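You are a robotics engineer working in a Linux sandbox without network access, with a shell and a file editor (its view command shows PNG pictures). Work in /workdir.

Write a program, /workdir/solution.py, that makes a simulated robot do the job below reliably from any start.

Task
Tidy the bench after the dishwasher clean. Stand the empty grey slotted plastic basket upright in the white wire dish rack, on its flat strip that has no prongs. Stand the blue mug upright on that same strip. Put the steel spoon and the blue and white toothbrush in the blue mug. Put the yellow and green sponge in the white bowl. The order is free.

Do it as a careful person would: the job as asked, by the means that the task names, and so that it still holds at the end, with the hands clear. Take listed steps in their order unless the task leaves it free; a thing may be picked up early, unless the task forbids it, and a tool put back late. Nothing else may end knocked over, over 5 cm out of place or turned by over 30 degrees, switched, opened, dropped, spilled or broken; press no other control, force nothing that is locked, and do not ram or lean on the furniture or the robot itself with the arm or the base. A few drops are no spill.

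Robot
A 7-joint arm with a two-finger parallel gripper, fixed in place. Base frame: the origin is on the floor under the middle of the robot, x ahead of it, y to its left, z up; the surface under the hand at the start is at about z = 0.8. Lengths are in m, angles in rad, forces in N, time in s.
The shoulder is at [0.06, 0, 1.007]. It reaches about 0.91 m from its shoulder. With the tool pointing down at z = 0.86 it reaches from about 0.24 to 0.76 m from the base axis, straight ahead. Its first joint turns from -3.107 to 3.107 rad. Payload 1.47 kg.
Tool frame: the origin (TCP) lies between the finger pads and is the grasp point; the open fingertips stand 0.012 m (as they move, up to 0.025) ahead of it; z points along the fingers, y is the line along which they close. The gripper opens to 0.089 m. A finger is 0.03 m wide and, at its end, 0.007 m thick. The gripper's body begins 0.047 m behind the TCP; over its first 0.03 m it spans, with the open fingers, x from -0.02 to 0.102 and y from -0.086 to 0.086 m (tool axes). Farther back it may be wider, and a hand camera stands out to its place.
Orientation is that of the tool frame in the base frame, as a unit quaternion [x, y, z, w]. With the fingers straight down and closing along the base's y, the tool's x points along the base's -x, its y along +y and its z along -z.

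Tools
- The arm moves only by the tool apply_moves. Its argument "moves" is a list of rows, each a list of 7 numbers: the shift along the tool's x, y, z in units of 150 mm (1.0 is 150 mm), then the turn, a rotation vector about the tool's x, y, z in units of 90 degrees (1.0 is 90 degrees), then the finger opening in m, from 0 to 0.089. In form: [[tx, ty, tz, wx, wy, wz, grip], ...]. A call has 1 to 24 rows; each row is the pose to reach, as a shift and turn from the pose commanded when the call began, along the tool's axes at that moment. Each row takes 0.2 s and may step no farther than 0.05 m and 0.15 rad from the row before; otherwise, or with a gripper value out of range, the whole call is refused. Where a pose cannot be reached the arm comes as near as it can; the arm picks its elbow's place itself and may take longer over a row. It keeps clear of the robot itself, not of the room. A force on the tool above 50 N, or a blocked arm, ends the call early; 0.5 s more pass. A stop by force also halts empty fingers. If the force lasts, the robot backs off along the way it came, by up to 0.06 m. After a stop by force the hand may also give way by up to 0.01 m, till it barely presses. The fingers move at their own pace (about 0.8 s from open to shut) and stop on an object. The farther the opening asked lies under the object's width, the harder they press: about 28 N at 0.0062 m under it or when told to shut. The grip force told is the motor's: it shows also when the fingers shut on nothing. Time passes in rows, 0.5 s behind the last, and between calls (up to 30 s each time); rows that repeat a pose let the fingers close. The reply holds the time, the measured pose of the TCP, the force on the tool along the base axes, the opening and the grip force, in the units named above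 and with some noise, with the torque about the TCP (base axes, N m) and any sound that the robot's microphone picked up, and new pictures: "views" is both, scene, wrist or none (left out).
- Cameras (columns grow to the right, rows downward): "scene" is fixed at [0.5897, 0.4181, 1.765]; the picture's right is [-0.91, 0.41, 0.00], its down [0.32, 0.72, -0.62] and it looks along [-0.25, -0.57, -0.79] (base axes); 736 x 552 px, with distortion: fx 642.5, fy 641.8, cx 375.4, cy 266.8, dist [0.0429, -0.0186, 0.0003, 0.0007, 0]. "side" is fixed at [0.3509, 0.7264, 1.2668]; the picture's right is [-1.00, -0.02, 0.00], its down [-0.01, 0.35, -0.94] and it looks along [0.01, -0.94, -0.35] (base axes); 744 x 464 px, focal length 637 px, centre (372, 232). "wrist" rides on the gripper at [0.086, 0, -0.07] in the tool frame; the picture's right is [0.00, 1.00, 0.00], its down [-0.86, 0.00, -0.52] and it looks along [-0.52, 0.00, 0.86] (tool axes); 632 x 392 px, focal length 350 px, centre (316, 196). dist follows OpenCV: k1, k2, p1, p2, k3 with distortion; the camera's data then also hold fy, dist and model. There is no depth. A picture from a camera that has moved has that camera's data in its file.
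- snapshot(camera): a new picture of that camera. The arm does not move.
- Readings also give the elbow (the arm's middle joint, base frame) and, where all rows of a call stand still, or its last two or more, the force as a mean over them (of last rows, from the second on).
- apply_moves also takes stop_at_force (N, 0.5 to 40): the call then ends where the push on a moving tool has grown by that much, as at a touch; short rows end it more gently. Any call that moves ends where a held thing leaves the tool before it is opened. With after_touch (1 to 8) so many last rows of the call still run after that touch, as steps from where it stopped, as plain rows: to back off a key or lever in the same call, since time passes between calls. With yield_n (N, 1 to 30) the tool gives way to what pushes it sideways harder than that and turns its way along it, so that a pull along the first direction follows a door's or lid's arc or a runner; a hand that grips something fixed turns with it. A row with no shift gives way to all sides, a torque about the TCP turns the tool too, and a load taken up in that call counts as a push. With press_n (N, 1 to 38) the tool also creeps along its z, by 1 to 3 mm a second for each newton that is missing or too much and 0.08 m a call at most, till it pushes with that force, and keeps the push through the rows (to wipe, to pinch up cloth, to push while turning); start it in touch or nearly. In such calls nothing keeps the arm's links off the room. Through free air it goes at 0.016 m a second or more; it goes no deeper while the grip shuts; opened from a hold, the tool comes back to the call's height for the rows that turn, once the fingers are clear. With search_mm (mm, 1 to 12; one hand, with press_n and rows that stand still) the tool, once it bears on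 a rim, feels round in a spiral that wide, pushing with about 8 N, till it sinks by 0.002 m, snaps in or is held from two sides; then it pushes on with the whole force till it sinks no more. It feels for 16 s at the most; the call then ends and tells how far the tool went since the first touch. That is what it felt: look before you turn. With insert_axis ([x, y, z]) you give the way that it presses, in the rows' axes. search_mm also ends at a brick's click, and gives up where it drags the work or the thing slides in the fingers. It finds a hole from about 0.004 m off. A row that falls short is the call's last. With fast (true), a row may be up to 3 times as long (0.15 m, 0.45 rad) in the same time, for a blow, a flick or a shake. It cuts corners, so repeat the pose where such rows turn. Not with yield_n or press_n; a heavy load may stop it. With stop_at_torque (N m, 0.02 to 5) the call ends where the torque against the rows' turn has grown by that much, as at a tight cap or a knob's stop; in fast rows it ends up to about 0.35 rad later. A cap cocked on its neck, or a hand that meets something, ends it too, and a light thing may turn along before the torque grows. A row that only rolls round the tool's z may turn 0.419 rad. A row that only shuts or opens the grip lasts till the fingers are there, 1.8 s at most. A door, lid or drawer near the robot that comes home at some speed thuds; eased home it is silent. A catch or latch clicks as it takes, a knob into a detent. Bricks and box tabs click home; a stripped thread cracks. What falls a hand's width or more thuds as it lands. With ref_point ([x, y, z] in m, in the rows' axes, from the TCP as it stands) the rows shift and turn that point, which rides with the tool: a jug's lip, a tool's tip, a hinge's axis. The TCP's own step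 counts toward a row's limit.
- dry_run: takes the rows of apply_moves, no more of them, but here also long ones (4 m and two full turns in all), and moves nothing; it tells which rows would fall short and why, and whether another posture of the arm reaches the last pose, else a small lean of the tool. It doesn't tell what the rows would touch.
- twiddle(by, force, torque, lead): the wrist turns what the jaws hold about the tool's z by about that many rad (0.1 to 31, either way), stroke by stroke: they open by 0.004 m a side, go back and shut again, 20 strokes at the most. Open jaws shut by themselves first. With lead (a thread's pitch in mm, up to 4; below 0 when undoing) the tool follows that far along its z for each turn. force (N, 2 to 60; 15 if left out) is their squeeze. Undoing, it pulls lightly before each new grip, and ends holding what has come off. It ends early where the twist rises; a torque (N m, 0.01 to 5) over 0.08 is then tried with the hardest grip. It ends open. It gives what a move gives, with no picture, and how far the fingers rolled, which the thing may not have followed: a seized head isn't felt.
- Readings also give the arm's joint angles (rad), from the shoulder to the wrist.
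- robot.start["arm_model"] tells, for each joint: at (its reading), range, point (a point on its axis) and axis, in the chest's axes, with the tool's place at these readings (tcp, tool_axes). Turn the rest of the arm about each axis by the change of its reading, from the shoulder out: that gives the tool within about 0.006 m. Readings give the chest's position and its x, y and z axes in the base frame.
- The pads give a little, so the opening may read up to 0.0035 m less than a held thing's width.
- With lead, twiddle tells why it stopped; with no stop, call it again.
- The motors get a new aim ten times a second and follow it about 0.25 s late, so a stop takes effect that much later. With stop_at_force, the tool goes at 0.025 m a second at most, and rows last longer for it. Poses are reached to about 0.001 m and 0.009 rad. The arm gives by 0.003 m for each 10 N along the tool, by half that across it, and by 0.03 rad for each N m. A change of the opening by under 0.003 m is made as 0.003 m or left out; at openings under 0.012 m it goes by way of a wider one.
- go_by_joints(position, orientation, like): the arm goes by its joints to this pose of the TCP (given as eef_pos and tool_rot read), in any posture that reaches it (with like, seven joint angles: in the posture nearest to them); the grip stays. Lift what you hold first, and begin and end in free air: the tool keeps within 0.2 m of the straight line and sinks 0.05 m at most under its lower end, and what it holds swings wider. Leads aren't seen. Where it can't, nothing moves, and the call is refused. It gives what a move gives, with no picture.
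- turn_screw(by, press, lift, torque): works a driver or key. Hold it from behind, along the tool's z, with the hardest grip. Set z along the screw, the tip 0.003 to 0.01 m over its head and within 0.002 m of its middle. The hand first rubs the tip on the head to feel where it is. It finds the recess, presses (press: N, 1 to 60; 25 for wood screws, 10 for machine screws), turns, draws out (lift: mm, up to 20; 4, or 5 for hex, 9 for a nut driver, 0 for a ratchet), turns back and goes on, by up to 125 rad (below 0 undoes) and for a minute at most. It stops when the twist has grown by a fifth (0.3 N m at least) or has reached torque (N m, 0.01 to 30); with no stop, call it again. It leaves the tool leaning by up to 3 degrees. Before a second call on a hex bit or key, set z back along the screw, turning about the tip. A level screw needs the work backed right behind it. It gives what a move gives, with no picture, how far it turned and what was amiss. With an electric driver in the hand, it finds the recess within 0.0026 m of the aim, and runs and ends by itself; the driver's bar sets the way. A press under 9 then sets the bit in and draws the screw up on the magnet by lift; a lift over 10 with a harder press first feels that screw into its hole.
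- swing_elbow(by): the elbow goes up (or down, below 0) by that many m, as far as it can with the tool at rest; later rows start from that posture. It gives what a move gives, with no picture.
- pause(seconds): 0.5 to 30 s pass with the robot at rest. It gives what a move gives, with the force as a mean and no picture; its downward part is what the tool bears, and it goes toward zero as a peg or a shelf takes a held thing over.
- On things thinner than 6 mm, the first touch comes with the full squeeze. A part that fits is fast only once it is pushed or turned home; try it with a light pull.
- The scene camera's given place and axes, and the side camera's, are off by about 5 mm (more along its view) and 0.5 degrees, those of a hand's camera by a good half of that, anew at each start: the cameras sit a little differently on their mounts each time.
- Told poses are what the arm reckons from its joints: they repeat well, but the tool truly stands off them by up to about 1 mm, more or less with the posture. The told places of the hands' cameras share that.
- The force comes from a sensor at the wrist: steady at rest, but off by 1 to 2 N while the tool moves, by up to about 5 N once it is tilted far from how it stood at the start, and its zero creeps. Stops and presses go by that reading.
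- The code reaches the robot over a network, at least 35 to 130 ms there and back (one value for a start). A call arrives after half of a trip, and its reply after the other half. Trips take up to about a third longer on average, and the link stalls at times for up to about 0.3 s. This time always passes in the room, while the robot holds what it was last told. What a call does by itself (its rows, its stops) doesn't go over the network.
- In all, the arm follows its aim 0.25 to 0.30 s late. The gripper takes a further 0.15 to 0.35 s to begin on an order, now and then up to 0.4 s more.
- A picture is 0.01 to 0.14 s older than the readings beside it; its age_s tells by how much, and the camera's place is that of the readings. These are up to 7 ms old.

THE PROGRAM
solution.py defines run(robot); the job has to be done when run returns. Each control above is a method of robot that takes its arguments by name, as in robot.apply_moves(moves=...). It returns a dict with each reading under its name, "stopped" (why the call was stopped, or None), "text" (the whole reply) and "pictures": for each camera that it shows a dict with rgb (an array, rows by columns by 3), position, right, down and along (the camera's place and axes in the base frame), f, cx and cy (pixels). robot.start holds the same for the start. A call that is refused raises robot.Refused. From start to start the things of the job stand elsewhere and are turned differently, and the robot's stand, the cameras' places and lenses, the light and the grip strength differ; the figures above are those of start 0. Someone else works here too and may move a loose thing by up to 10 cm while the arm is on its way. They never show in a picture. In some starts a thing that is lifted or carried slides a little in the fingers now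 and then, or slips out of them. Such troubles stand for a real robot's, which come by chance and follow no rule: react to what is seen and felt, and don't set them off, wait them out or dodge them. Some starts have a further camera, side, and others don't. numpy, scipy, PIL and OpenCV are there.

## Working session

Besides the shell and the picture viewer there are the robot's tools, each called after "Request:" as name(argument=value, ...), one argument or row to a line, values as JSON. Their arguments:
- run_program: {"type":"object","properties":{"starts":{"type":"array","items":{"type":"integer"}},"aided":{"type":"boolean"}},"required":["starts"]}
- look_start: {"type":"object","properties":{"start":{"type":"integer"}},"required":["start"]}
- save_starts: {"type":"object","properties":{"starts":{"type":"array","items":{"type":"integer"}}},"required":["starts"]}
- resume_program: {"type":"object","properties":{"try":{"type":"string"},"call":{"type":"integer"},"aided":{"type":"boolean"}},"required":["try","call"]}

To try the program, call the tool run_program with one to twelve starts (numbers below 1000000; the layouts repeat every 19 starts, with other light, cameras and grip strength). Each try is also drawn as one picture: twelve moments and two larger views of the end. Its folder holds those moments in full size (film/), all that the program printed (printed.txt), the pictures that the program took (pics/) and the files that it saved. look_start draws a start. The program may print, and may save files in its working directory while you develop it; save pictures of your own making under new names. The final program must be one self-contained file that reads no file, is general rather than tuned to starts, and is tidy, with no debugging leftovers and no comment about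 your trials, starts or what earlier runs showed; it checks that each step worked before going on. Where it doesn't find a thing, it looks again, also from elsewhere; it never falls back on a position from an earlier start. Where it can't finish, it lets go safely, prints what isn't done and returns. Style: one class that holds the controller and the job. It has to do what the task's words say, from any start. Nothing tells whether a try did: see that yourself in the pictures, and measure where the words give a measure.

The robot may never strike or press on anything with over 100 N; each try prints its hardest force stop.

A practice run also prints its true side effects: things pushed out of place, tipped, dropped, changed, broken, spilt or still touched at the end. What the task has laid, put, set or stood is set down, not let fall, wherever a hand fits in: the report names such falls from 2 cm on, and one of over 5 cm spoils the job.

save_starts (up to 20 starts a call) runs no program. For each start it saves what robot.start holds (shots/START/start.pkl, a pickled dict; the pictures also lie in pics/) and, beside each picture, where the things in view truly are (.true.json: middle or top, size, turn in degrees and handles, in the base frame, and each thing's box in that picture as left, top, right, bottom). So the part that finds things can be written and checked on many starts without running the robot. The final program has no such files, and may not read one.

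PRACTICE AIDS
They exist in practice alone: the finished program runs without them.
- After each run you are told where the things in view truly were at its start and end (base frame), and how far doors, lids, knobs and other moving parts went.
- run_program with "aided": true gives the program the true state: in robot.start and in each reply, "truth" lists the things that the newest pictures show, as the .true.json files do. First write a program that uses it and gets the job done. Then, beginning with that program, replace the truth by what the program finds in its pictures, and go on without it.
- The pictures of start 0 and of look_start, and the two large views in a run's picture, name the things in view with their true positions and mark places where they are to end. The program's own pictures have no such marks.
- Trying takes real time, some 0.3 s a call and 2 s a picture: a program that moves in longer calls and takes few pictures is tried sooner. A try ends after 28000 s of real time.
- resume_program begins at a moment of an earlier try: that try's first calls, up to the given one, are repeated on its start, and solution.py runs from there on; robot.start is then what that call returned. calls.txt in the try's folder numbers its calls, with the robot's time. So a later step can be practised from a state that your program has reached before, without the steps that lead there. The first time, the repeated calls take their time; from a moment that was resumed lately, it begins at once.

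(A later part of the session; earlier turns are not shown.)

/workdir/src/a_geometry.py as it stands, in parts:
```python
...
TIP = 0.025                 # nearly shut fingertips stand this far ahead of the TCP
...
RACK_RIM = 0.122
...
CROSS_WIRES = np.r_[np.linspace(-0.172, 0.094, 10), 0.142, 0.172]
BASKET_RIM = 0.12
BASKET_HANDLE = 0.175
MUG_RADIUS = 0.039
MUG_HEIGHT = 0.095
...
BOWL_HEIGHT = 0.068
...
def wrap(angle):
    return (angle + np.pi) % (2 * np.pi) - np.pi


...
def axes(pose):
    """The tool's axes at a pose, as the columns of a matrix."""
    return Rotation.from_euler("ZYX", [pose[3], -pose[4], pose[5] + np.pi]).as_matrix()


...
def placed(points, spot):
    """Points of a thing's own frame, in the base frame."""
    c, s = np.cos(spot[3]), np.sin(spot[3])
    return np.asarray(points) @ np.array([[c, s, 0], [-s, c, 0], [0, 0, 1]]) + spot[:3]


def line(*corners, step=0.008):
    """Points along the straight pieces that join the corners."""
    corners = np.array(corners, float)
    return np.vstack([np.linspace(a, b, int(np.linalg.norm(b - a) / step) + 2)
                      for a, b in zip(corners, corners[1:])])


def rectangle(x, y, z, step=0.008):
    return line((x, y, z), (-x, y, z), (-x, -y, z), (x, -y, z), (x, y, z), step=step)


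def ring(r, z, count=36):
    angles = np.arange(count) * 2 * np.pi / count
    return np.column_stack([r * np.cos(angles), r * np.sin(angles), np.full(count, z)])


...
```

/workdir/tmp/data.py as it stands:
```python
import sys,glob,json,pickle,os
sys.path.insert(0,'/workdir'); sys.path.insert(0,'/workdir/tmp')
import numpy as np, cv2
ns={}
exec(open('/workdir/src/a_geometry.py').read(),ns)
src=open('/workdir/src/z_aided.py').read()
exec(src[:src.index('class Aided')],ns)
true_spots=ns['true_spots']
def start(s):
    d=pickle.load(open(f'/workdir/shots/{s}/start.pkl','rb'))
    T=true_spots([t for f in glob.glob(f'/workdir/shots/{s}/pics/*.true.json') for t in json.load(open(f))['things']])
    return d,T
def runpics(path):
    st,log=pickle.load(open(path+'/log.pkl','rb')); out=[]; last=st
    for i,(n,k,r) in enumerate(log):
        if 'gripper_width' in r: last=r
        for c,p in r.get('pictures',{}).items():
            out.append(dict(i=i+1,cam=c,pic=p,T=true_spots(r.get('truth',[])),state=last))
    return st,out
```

View /workdir/tmp/a.jpg

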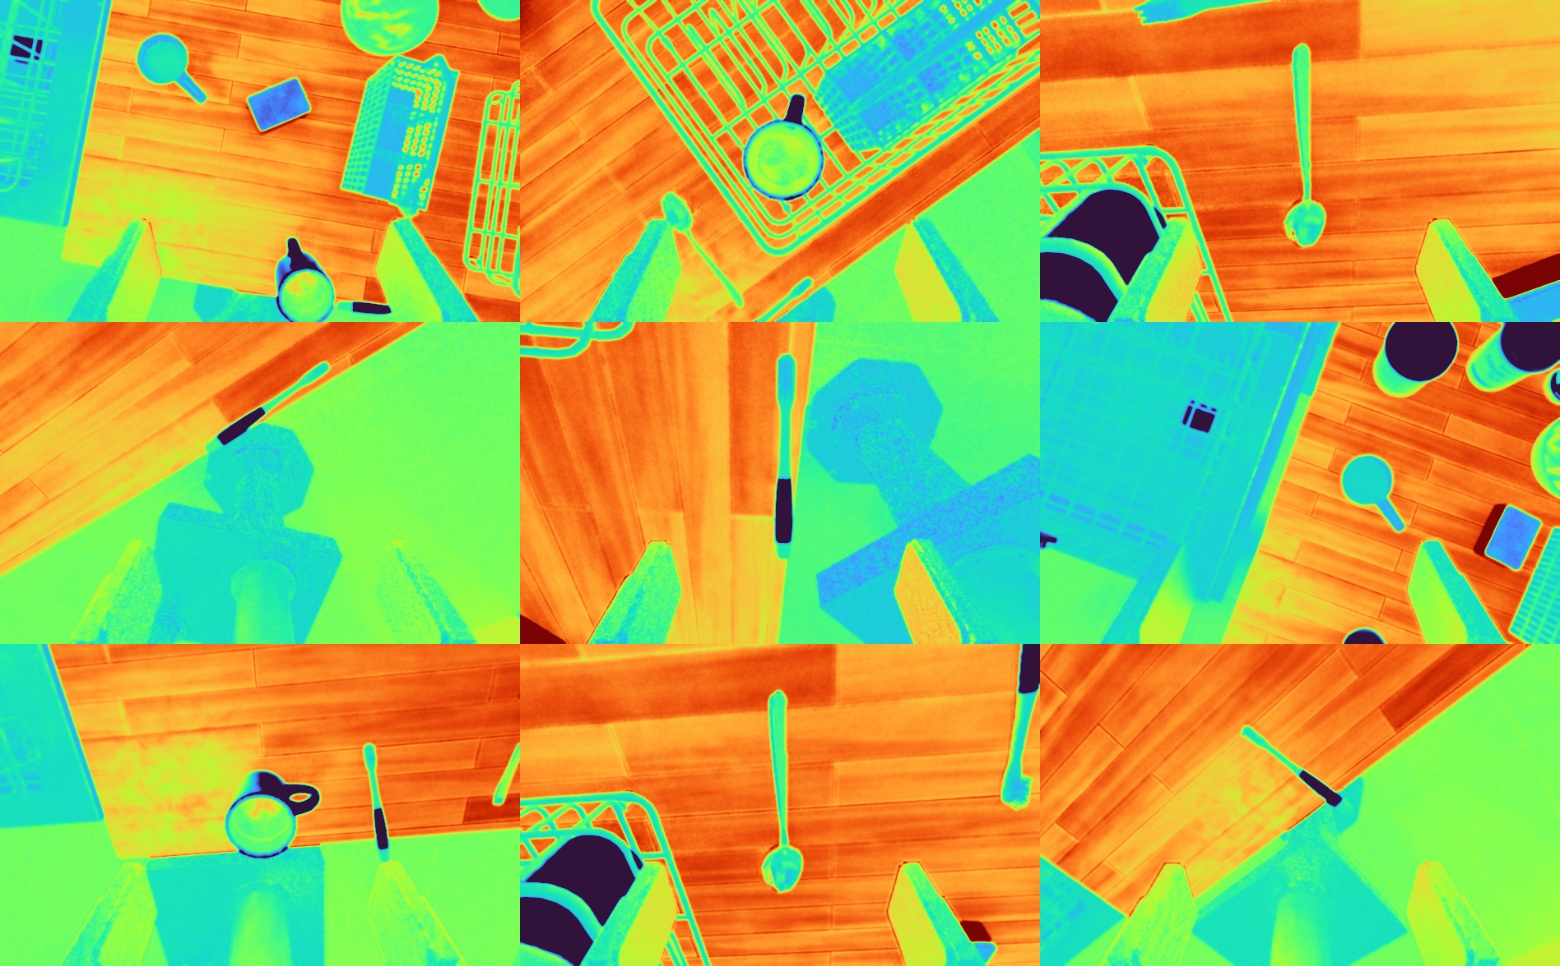

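```bash
cd /workdir; python3 - <<'E'
import sys; sys.path.insert(0,'tmp')
from data import *
np.set_printoptions(precision=3,suppress=True,linewidth=200)
for s,n in ((2,'toothbrush'),(3,'mug')):
    st,log=pickle.load(open(f'runs/005_start{s}/log.pkl','rb')); prev=None; hist=[]
    for i,(c,k,r) in enumerate(log):
        T=true_spots(r.get('truth',[]))
        hist.append((i+1,c,r.get('time'),r.get('eef_pos'),T.get(n)))
        if n in T:
            if prev is not None and np.linalg.norm(T[n]-prev)>.02:
                for h in hist[-5:]: print(s,h)
                break
            prev=T[n]
st,log=pickle.load(open(f'runs/005_start1/log.pkl','rb'))
print({r['stopped'] for c,k,r in log}); print({k for c,_,r in log for k in r})
E
cat > src/b_vision.py <<'E'
# ---- Finding things: a picture becomes maps of colour classes, and each thing is a template of
# ---- points in space that should (weight over 0) or should not (under 0) show a class.

COOL, PALE, GREY, BLUE, FOAM, SEEN = range(6)


def ramp(values, low, high):
    return np.clip((values - low) / (high - low), 0, 1)


def project(picture, points):
    """The pixel positions of base-frame points; those behind the camera land far outside."""
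    camera = np.array([picture["right"], picture["down"], picture["along"]])
    local = (points - picture["position"]) @ camera.T
    flat = np.clip(local[..., :2] / np.maximum(local[..., 2:], 1e-4), -1.3, 1.3)
    if "dist" in picture:
        square = (flat ** 2).sum(axis=-1, keepdims=True)
        flat = flat * (1 + picture["dist"][0] * square + picture["dist"][1] * square ** 2)
    focal = [picture["f"], picture.get("fy", picture["f"])]
    return (flat * focal + [picture["cx"] - 0.5, picture["cy"] - 0.5]).astype(np.float32)


def classify(picture, hidden=()):
    """The picture with its class maps, judged against the colour of the bench's wood.

    Each entry of hidden is a set of points whose outline blocks the camera's view.
    """
    logs = np.log(cv2.GaussianBlur(picture["rgb"].astype(np.float32), (0, 0), 0.7) + 4)
    red, green, blue = logs.transpose(2, 0, 1)
    warmth, greenness, light = red - blue, green - (red + blue) / 2, logs.mean(axis=2)
    wood = (warmth > 0.22) & (warmth < 0.7) & (abs(greenness - 0.03) < 0.1) & (light > 4.2)
    for values, usual in ((warmth, 0.36), (greenness, 0.03), (light, 4.9)):
        values -= np.median(values[wood]) if wood.mean() > 0.03 else usual
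    cool = ramp(-warmth, 0.08, 0.25)
    bluish = ramp(-warmth, 0.45, 0.75)
    foam = ramp(greenness, 0.07, 0.18) * ramp(warmth, -1.0, -0.8) * ramp(green - red, -0.45, -0.3)
    plain = cool * (1 - bluish) * (1 - foam)
    seen = np.ones_like(cool)
    for points in hidden:
        cv2.fillConvexPoly(seen, cv2.convexHull(project(picture, points).astype(np.int32)), 0)
    maps = np.dstack([cool, plain * ramp(light, -0.9, 0.1),
                      plain * ramp(light, -1.7, -1.3) * ramp(-light, -0.2, 0.1),
                      bluish * ramp(-greenness, -0.25, -0.15), foam, np.ones_like(cool)])
    return dict(picture, maps=(maps * seen[..., None]).astype(np.float32))


def sample(views, points, blur=0.0):
    """The class maps at a 2-D array of points, averaged over the views that show each point."""
    total = 0
    for view in views:
        maps = view["maps"]
        if blur:
            distance = np.linalg.norm(np.median(points, axis=(0, 1)) - view["position"])
            maps = cv2.GaussianBlur(maps, (0, 0), blur * view["f"] / distance)
        total = total + cv2.remap(maps, project(view, points), None, cv2.INTER_LINEAR)
    return total / np.maximum(total[..., SEEN:], 1)


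def template(*parts):
    """Joins parts (class, weight, points) into arrays; a part's points share its weight."""
    return (np.concatenate([np.full(len(points), kind) for kind, _, points in parts]),
            np.concatenate([np.full(len(points), weight / len(points)) for _, weight, points in parts]),
            np.vstack([points for _, _, points in parts]))


def beside(points, by):
    return np.vstack([points + by, points - by])


def ridge(kind, weight, points, across):
    """The parts for a thin line of a class that has none of that class to either side."""
    return (kind, weight, points), (kind, -weight, beside(points, np.array(across)))


def rack_template():
    step = 0.02
    floor = np.vstack([line((x, -0.14, 0.022), (x, 0.14, 0.022), step=step) for x in CROSS_WIRES])
    hoops = np.vstack([line((x, 0.02, 0.075), (x, 0.08, 0.075), step=step) for x in CROSS_WIRES[:10]])
    rails = np.vstack([line((-0.18, y, z), (0.18, y, z), step=step) for y, z in (
        (0.157, RACK_RIM), (-0.157, RACK_RIM), (0.149, 0.02), (-0.149, 0.02),
        (0.094, 0.02), (-0.003, 0.02), (-0.085, 0.02))])
    ends = np.vstack([line((x, -0.13, z), (x, 0.13, z), step=step) for x, z in (
        (0.207, RACK_RIM), (-0.207, RACK_RIM), (0.199, 0.02), (-0.199, 0.02))])
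    return template(*ridge(PALE, 0.45, floor, (0.009, 0, 0)), *ridge(PALE, 0.3, hoops, (0.009, 0, 0)),
                    *ridge(PALE, 0.6, rails, (0, 0.009, 0)), *ridge(PALE, 0.45, ends, (0.009, 0, 0)))


def basket_template():
    handle = line((-0.1, 0, 0.13), (-0.05, 0, BASKET_HANDLE), (0.05, 0, BASKET_HANDLE), (0.1, 0, 0.13))
    return template((GREY, 0.4, rectangle(0.07, 0.02, 0.0, 0.012)),
                    (COOL, 0.4, rectangle(0.091, 0.04, BASKET_RIM - 0.002)),
                    (COOL, -0.4, rectangle(0.101, 0.051, BASKET_RIM)),
                    (COOL, -0.2, rectangle(0.115, 0.065, 0.0, 0.012)),
                    (GREY, 0.2, handle), *ridge(PALE, 0.4, handle, (0, 0.011, 0)))


def mug_template():
    handle = line((0.048, 0, 0.076), (0.062, 0, 0.074), (0.071, 0, 0.06), (0.07, 0, 0.045), step=0.005)
    return template((BLUE, 0.6, ring(MUG_RADIUS, MUG_HEIGHT - 0.001)), (BLUE, -0.6, ring(0.031, MUG_HEIGHT)),
                    (COOL, 0.3, ring(0.034, MUG_HEIGHT)), (PALE, 0.2, ring(0.034, MUG_HEIGHT)),
                    (COOL, -0.3, ring(0.047, MUG_HEIGHT)), (PALE, -0.2, ring(0.047, MUG_HEIGHT)),
                    *ridge(BLUE, 0.4, handle, (0, 0.014, 0)))


def spoon_template():
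    handle = line((-0.088, 0, 0.003), (0.025, 0, 0.012), step=0.005)
    scoop = ring(1, 0, 24) * [0.026, 0.014, 0] + [0.062, 0, 0.01]
    around = ring(1, 0, 24) * [0.038, 0.026, 0] + [0.062, 0, 0.01]
    return template(*ridge(COOL, 0.55, handle, (0, 0.011, 0)), (BLUE, -1, handle), (COOL, 0.45, scoop),
                    (COOL, -0.4, around), (COOL, -0.05, line((-0.107, 0, 0.003), (-0.099, 0, 0.003))))


def toothbrush_template():
    grip = line((0.004, 0, 0.008), (0.066, 0, 0.008), step=0.004)
    neck = line((-0.088, 0, 0.008), (-0.008, 0, 0.008), step=0.005)
    tail = line((0.076, 0, 0.008), (0.086, 0, 0.008), step=0.004)
    return template(*ridge(BLUE, 0.55, grip, (0, 0.012, 0)), *ridge(PALE, 0.45, neck, (0, 0.01, 0)),
                    (BLUE, -0.4, neck), (BLUE, -0.1, tail), (PALE, 0.05, tail))


TEMPLATES = {
    "rack": rack_template(),
    "basket": basket_template(),
    "mug": mug_template(),
    "spoon": spoon_template(),
    "toothbrush": toothbrush_template(),
    "bowl": template((PALE, 0.7, ring(0.07, BOWL_HEIGHT)), (PALE, 0.3, ring(0.06, BOWL_HEIGHT)),
                     (PALE, -0.7, ring(0.081, BOWL_HEIGHT)), (PALE, -0.3, ring(0.095, BOWL_HEIGHT))),
    "sponge": template((FOAM, 0.7, rectangle(0.04, 0.026, 0.02)), (FOAM, 0.3, rectangle(0.025, 0.012, 0.02)),
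                       (FOAM, -0.6, rectangle(0.052, 0.037, 0.02)), (FOAM, -0.5, rectangle(0.065, 0.05, 0.02))),
}


def match(name, views, spots):
    """How well the views show the thing at each of the spots: near 1 is best, 0 is not at all."""
    kinds, weights, points = TEMPLATES[name]
    shown = sample(views, np.array([placed(points, spot) for spot in spots]))
    return shown[:, np.arange(len(kinds)), kinds] @ weights


def refine(name, views, spot):
    """The best match near a spot, as (score, spot)."""
    reach = np.abs(TEMPLATES[name][2][:, :2]).max()
    moves = np.array(list(itertools.product((0, -1, 1), (0, -1, 1), (0,), (0, -1 / reach, 1 / reach))))
    for size in (0.004, 0.004, 0.003, 0.002, 0.002, 0.001, 0.001, 0.0005):
        spots = spot + size * moves
        scores = match(name, views, spots)
        spot = spots[scores.argmax()]
    return scores.max(), spot


def search(name, views, centre, span, cell=0.004):
    """The best matches within span of the centre and at its height, as (score, spot), best first."""
    kinds, weights, points = TEMPLATES[name]
    reach = np.linalg.norm(points[:, :2], axis=1).max()
    inner, rim = int(span / cell), int(reach / cell) + 1
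    ticks = cell * np.arange(-inner - rim, inner + rim + 1)
    grid = np.dstack([*np.meshgrid(ticks, ticks, indexing="ij"), np.zeros((len(ticks),) * 2)]) + centre[:3]
    levels = np.round(points[:, 2], 2)
    planes = {z: sample(views, grid + [0, 0, z], blur=cell / 2).transpose(2, 0, 1).copy() for z in set(levels)}
    size = 2 * inner + 1
    found = []
    for yaw in np.arange(0, 2 * np.pi, 2 * cell / reach) if name != "bowl" else [0.0]:
        offsets = np.round(placed(points, [0, 0, 0, yaw])[:, :2] / cell).astype(int) + rim
        scores = np.zeros((size, size), np.float32)
        for (i, j), z, kind, weight in zip(offsets, levels, kinds, weights):
            cv2.scaleAdd(planes[z][kind, i:i + size, j:j + size], weight, scores, scores)
        for _ in range(2):
            _, score, _, (j, i) = cv2.minMaxLoc(scores)
            found.append((score, np.r_[grid[i + rim, j + rim], yaw]))
            cv2.circle(scores, (j, i), 5, -1, -1)
    distinct = []
    for _, spot in sorted(found, key=lambda entry: -entry[0]):
        if all(np.linalg.norm(spot[:2] - other[:2]) > 0.015 or abs(wrap(spot[3] - other[3])) > 0.4
               for other in distinct):
            distinct.append(spot)
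    return sorted((refine(name, views, spot) for spot in distinct[:6]), key=lambda entry: -entry[0])


def finger_outlines(pose, opening):
    """The corners of each finger, for masking it out of the hand camera's picture."""
    half = opening / 2
    corners = [(x, y, z) for x in (-0.017, 0.017) for y, z in (
        (half - 0.002, TIP + 0.002 - 1.6 * opening ** 2), (half + 0.011, TIP + 0.002 - 1.6 * opening ** 2),
        (half - 0.002, -0.045), (half + 0.026, -0.045))]
    return [(np.array(corners) * [1, side, 1]) @ axes(pose).T + pose[:3] for side in (1, -1)]


E
cat >> tmp/data.py <<'E'
exec(open('/workdir/src/b_vision.py').read(),ns)
from scipy.spatial.transform import Rotation
def view(pic,state,cam='wrist'):
    hid=()
    if cam=='wrist': hid=ns['finger_outlines'](ns['pose_from'](state['eef_pos'],Rotation.from_quat(state['tool_rot'])),state['gripper_width'])
    return ns['classify'](pic,hid)
SYM={'basket':2,'sponge':2,'bowl':1000}
def err(n,s,t):
    k=SYM.get(n,1); return np.linalg.norm(s[:2]-t[:2])*1000, abs(np.degrees(ns['wrap']((s[3]-t[3])*k)/k))
def draw(v,n,spot,im=None):
    if im is None: im=v['rgb'][:,:,::-1].copy()
    k,w,P=ns['TEMPLATES'][n]
    for (x,y),ww in zip(ns['project'](v,ns['placed'](P,spot)),w): cv2.circle(im,(int(round(x)),int(round(y))),1,(0,255,0) if ww>0 else (0,0,255),-1)
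    return im
E
cat > tmp/t_local.py <<'E'
import sys,time; sys.path.insert(0,'tmp')
from data import *
from collections import defaultdict
np.set_printoptions(precision=2,suppress=True,linewidth=200)
names=sys.argv[1].split(','); R=defaultdict(list); rng=np.random.default_rng(0)
for path in sorted(glob.glob(sys.argv[2])):
    st,P=runpics(path)
    for p in P:
        if p['cam']!='wrist' or p['state']['grip_force']>2: continue
        v=None
        for n in names:
            t=p['T'].get(n)
            if t is None: continue
            if n in('spoon','toothbrush') and 'mug' in p['T'] and np.linalg.norm(t[:2]-p['T']['mug'][:2])<.05: continue
            v=v or view(p['pic'],p['state'])
            vis=ns['sample']([v],ns['placed'](ns['TEMPLATES'][n][2],t)[None])[0,:,5].mean()
            d=t[:3]-v['position']; ang=np.degrees(np.arccos(-d[2]/np.linalg.norm(d)))
            if vis<(.85 if n!='rack' else .7) or ang>32: continue
            t0=time.time(); res=ns['search'](n,[v],t+np.r_[rng.uniform(-.05,.05,2),0,0],.14)
            e=err(n,res[0][1],t)
            other=max([s for s,q in res if err(n,q,t)[0]>20 or err(n,q,t)[1]>25],default=0)
            R[n].append((res[0][0],other,*e,time.time()-t0))
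            if e[0]>9 or e[1]>(8 if n!='mug' else 15): print('bad',n,path,p['i'],np.array(R[n][-1]),round(ang))
for n in R: print(n,len(R[n]),'score,other,mm,deg,t',*np.percentile(R[n],[0,50,100],axis=0).T)
E
python3 tmp/t_local.py rack,basket,mug,spoon,toothbrush,bowl,sponge 'runs/005_*'
```

```text
2 (101, 'snapshot', None, None, array([0.451, 0.204, 0.8  , 4.381]))
2 (102, 'apply_moves', 180.1, [0.4621, 0.2357, 1.0807], array([0.451, 0.204, 0.8  , 4.381]))
2 (103, 'apply_moves', 182.5, [0.461, 0.2355, 0.9442], array([0.451, 0.204, 0.8  , 4.381]))
2 (104, 'snapshot', None, None, array([0.451, 0.204, 0.8  , 4.381]))
2 (105, 'apply_moves', 184.6, [0.462, 0.2348, 0.875], array([0.509, 0.179, 0.8  , 4.259]))
3 (45, 'snapshot', None, None, array([ 0.203,  0.464,  0.8  , -1.693]))
3 (46, 'apply_moves', 80.8, [0.2242, 0.4361, 1.0806], array([ 0.203,  0.464,  0.8  , -1.693]))
3 (47, 'apply_moves', 82.0, [0.2247, 0.4366, 1.0046], array([ 0.203,  0.464,  0.8  , -1.693]))
3 (48, 'snapshot', None, None, array([ 0.203,  0.464,  0.8  , -1.693]))
3 (49, 'apply_moves', 83.6, [0.2253, 0.437, 0.9346], array([ 0.147,  0.492,  0.8  , -1.536]))
{None, "stopped in row 9: the force on the tool changed by as much as was asked; the commanded pose now lies on the row's line, as far along as the tool got", "stopped in row 4: the force on the tool changed by as much as was asked; the commanded pose now lies on the row's line, as far along as the tool got", "stopped in row 7: the force on the tool changed by as much as was asked; the commanded pose now lies on the row's line, as far along as the tool got", "stopped in row 15: the force on the tool changed by as much as was asked; the commanded pose now lies on the row's line, as far along as the tool got", "stopped in row 6: the force on the tool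 changed by as much as was asked; the commanded pose now lies on the row's line, as far along as the tool got"}
{'time', 'tool_rot', 'pictures', 'grip_force', 'chest axes', 'stopped in row 6', 'joint angles', 'chest position', 'stopped in row 15', 'taken', 'stopped in row 7', "joints allow a turn about the tool's z of", 'eef_pos', 'stopped in row 9', 'gripper_width', 'moment', 'mean force', 'wrist_force', 'stopped in row 4', 'stopped', 'elbow', 'truth'}
bad basket runs/005_start12 25 [0.96 0.88 9.67 0.93 0.25] 0
bad basket runs/005_start12 28 [ 0.99  0.73 11.98  0.68  0.25] 7
bad toothbrush runs/005_start12 45 [1.03 0.71 9.92 0.51 0.06] 22
bad basket runs/005_start12 63 [0.99 0.81 9.38 0.9  0.31] 16
bad bowl runs/005_start12 128 [ 0.86  0.   10.12  0.08  0.01] 27
bad sponge runs/005_start14 17 [ 0.81  0.   13.08  3.31  0.07] 30
bad rack runs/005_start14 62 [ 0.41  0.41 45.99 90.34  1.15] 17
bad basket runs/005_start14 62 [ 1.    0.62 16.54  0.76  0.24] 20
bad basket runs/005_start2 13 [ 0.93  0.69 17.86  0.33  0.23] 20
bad sponge runs/005_start2 185 [ 0.91  0.   10.4   2.08  0.07] 26
bad basket runs/005_start9 13 [ 0.78  0.77 12.92  0.41  0.23] 18
basket 35 score,other,mm,deg,t [0.78 0.98 1.06] [0.   0.81 0.91] [ 1.86  4.69 17.86] [0.01 0.42 2.64] [0.22 0.25 0.31]
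spoon 47 score,other,mm,deg,t [0.65 0.94 0.98] [0.48 0.62 0.75] [1.5  4.78 8.52] [0.04 1.57 3.04] [0.08 0.09 0.12]
toothbrush 47 score,other,mm,deg,t [0.61 1.03 1.05] [0.49 0.71 0.82] [0.92 3.99 9.92] [0.02 0.84 2.74] [0.06 0.06 0.07]
mug 48 score,other,mm,deg,t [0.65 0.83 0.95] [0.4 0.5 0.6] [0.68 3.82 7.41] [ 0.04  2.11 10.05] [0.11 0.12 0.14]
sponge 58 score,other,mm,deg,t [0.81 0.99 1.  ] [0.   0.   0.76] [ 0.98  4.01 13.08] [0.   0.32 3.31] [0.07 0.07 0.09]
rack 19 score,other,mm,deg,t [0.41 0.67 0.95] [0.39 0.49 0.75] [ 0.32  3.51 45.99] [ 0.02  0.19 90.34] [1.12 1.16 1.19]
bowl 21 score,other,mm,deg,t [0.79 0.9  1.  ] [0.   0.   0.32] [ 1.06  2.95 10.12] [0.   0.07 0.16] [0.01 0.01 0.01]
```

```bash
cd /workdir; python3 - <<'E'
import sys; sys.path.insert(0,'tmp')
from data import *
ims=[]
for s,i,n in ((2,13,'basket'),(12,28,'basket'),(14,62,'rack'),(9,21,'rack')):
    st,P=runpics(f'runs/005_start{s}'); p=[p for p in P if p['i']==i][0]; v=view(p['pic'],p['state'])
    sp=ns['refine'](n,[v],p['T'][n])[1] if n=='rack' else p['T'][n]
    im=draw(v,n,sp); m=v['maps'][...,[0,1,2]]
    ims.append(np.hstack([im,(m*255).astype(np.uint8)]))
cv2.imwrite('tmp/a.jpg',np.vstack(ims),[1,90])
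E
```

```text
(no output)
```

View /workdir/tmp/a.jpg

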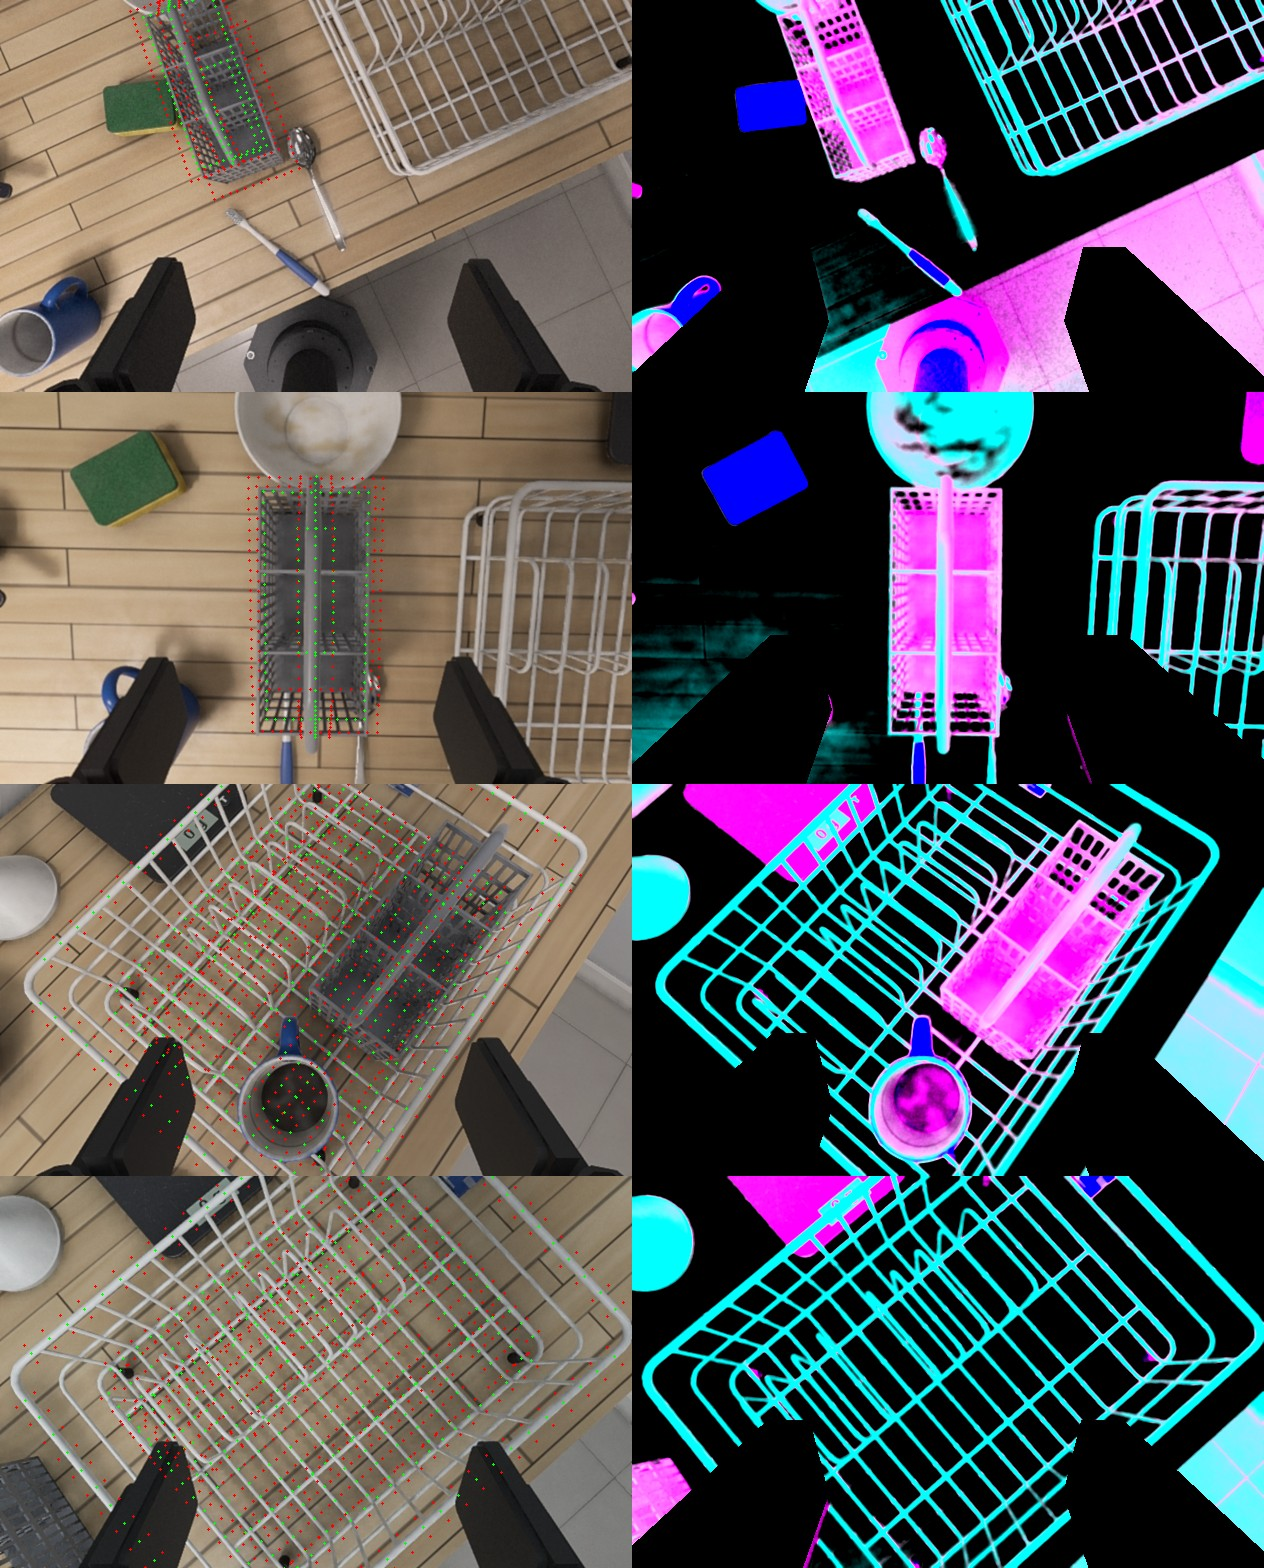

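```bash
cd /workdir; cat > tmp/calib.py <<'E'
import sys,time; sys.path.insert(0,'tmp')
from data import *
np.set_printoptions(precision=4,suppress=True,linewidth=200)
line,placed,sample,ring=ns['line'],ns['placed'],ns['sample'],ns['ring']
def collect(n,minvis):
    out=[]
    for path in sorted(glob.glob('runs/005_*')):
        st,P=runpics(path)
        for p in P:
            t=p['T'].get(n)
            if p['cam']!='wrist' or t is None or p['state']['grip_force']>2 or (n=='basket' and '12' in path): continue
            if n=='rack' and p['i']>40: continue
            if n in('spoon','toothbrush') and 'mug' in p['T'] and np.linalg.norm(t[:2]-p['T']['mug'][:2])<.05: continue
            v=view(p['pic'],p['state'])
            if sample([v],placed(ns['TEMPLATES'][n][2],t)[None])[0,:,5].mean()>minvis: out.append((v,t))
    return out
def scan(D,label,fn,across,a0,z0,ch=1,ra=.012,rz=.016):
    A=a0+np.arange(-ra,ra+1e-6,.001); Z=z0+np.arange(-rz,rz+1e-6,.002); S=0
    P=np.array([fn(a,z) for a in A for z in Z]); ac=np.array(across)
    for v,t in D:
        f=lambda Q:sample([v],placed(Q,t))[...,ch].mean(1)
        S=S+f(P)-.5*(f(P+ac)+f(P-ac))
    S=cv2.GaussianBlur(S.reshape(len(A),len(Z))/len(D),(0,0),.8); i,j=np.unravel_index(S.argmax(),S.shape); print(label,round(A[i],4),round(Z[j],4),round(S.max(),2),end=' | ')
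if __name__=='__main__':
    D=collect('rack',.45); D=[(v,ns['refine']('rack',[v],t)[1],t) for v,t in D]
    print(len(D),np.mean([placed(s[:3]-t[:3],[0,0,0,-t[3]]) for v,s,t in D],0)); D=[(v,s) for v,s,t in D]
    ly=lambda a,z:np.linspace((-.17,a,z),(.17,a,z),40); lx=lambda a,z:np.linspace((a,-.12,z),(a,.12,z),30)
    for a,z in ((.157,.122),(-.157,.122),(.153,.06),(-.153,.06),(.149,.02),(-.149,.02),(.094,.02),(-.003,.02),(-.085,.02)): scan(D,'y',ly,(0,.007,0),a,z)
    print()
    for a,z in ((.207,.122),(-.207,.122),(.203,.06),(-.203,.06),(.199,.02),(-.199,.02)): scan(D,'x',lx,(.007,0,0),a,z)
    print()
    for a in ns['CROSS_WIRES']: scan(D,'c',lambda a,z:np.linspace((a,-.13,z),(a,-.01,z),20),(.007,0,0),a,.022,ra=.008,rz=.008)
    print()
    for a in ns['CROSS_WIRES'][:10:3]: scan(D,'h',lambda a,z:np.linspace((a,.02,z),(a,.075,z),20),(.007,0,0),a,.075,ra=.008,rz=.02)
    print()
    D=collect('basket',.7); print(len(D))
    for a in (.092,-.092,.03,-.03): scan(D,'bx',lambda a,z:np.r_[np.linspace((a,-.038,z),(a,-.015,z),8),np.linspace((a,.038,z),(a,.015,z),8)],(.005,0,0),a,.118)
    for a in (.042,-.042): scan(D,'by',lambda a,z:np.linspace((-.085,a,z),(.085,a,z),30),(0,.005,0),a,.118)
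    scan(D,'handle',lambda a,z:np.linspace((-.045,a,z),(.045,a,z),30),(0,.011,0),0,.175)
E
python3 tmp/calib.py
```

```text
23 [ 0.0002 -0.0016  0.    ]
y 0.155 0.122 0.16 | y -0.156 0.12 0.5 | y 0.153 0.076 0.21 | y -0.154 0.074 0.49 | y 0.151 0.022 0.33 | y -0.15 0.022 0.68 | y 0.099 0.02 0.36 | y -0.003 0.02 0.56 | y -0.087 0.018 0.69 | 
x 0.203 0.124 0.11 | x -0.205 0.122 0.46 | x 0.202 0.076 0.17 | x -0.203 0.076 0.39 | x 0.2 0.022 0.32 | x -0.2 0.024 0.54 | 
c -0.174 0.022 0.77 | c -0.1434 0.022 0.79 | c -0.1139 0.024 0.83 | c -0.0843 0.024 0.84 | c -0.0548 0.024 0.83 | c -0.0252 0.024 0.8 | c 0.0053 0.022 0.75 | c 0.0349 0.022 0.69 | c 0.0644 0.022 0.64 | c 0.094 0.022 0.57 | c 0.144 0.022 0.48 | c 0.174 0.022 0.42 | 
h -0.166 0.095 0.34 | h -0.0773 0.095 0.5 | h 0.0123 0.095 0.39 | h 0.102 0.095 0.27 | 
35
bx 0.098 0.108 0.13 | bx -0.098 0.104 0.25 | bx 0.034 0.106 0.16 | bx -0.032 0.104 0.18 | by 0.042 0.106 0.24 | by -0.045 0.106 0.13 | handle 0.0 0.175 0.47 | 
```

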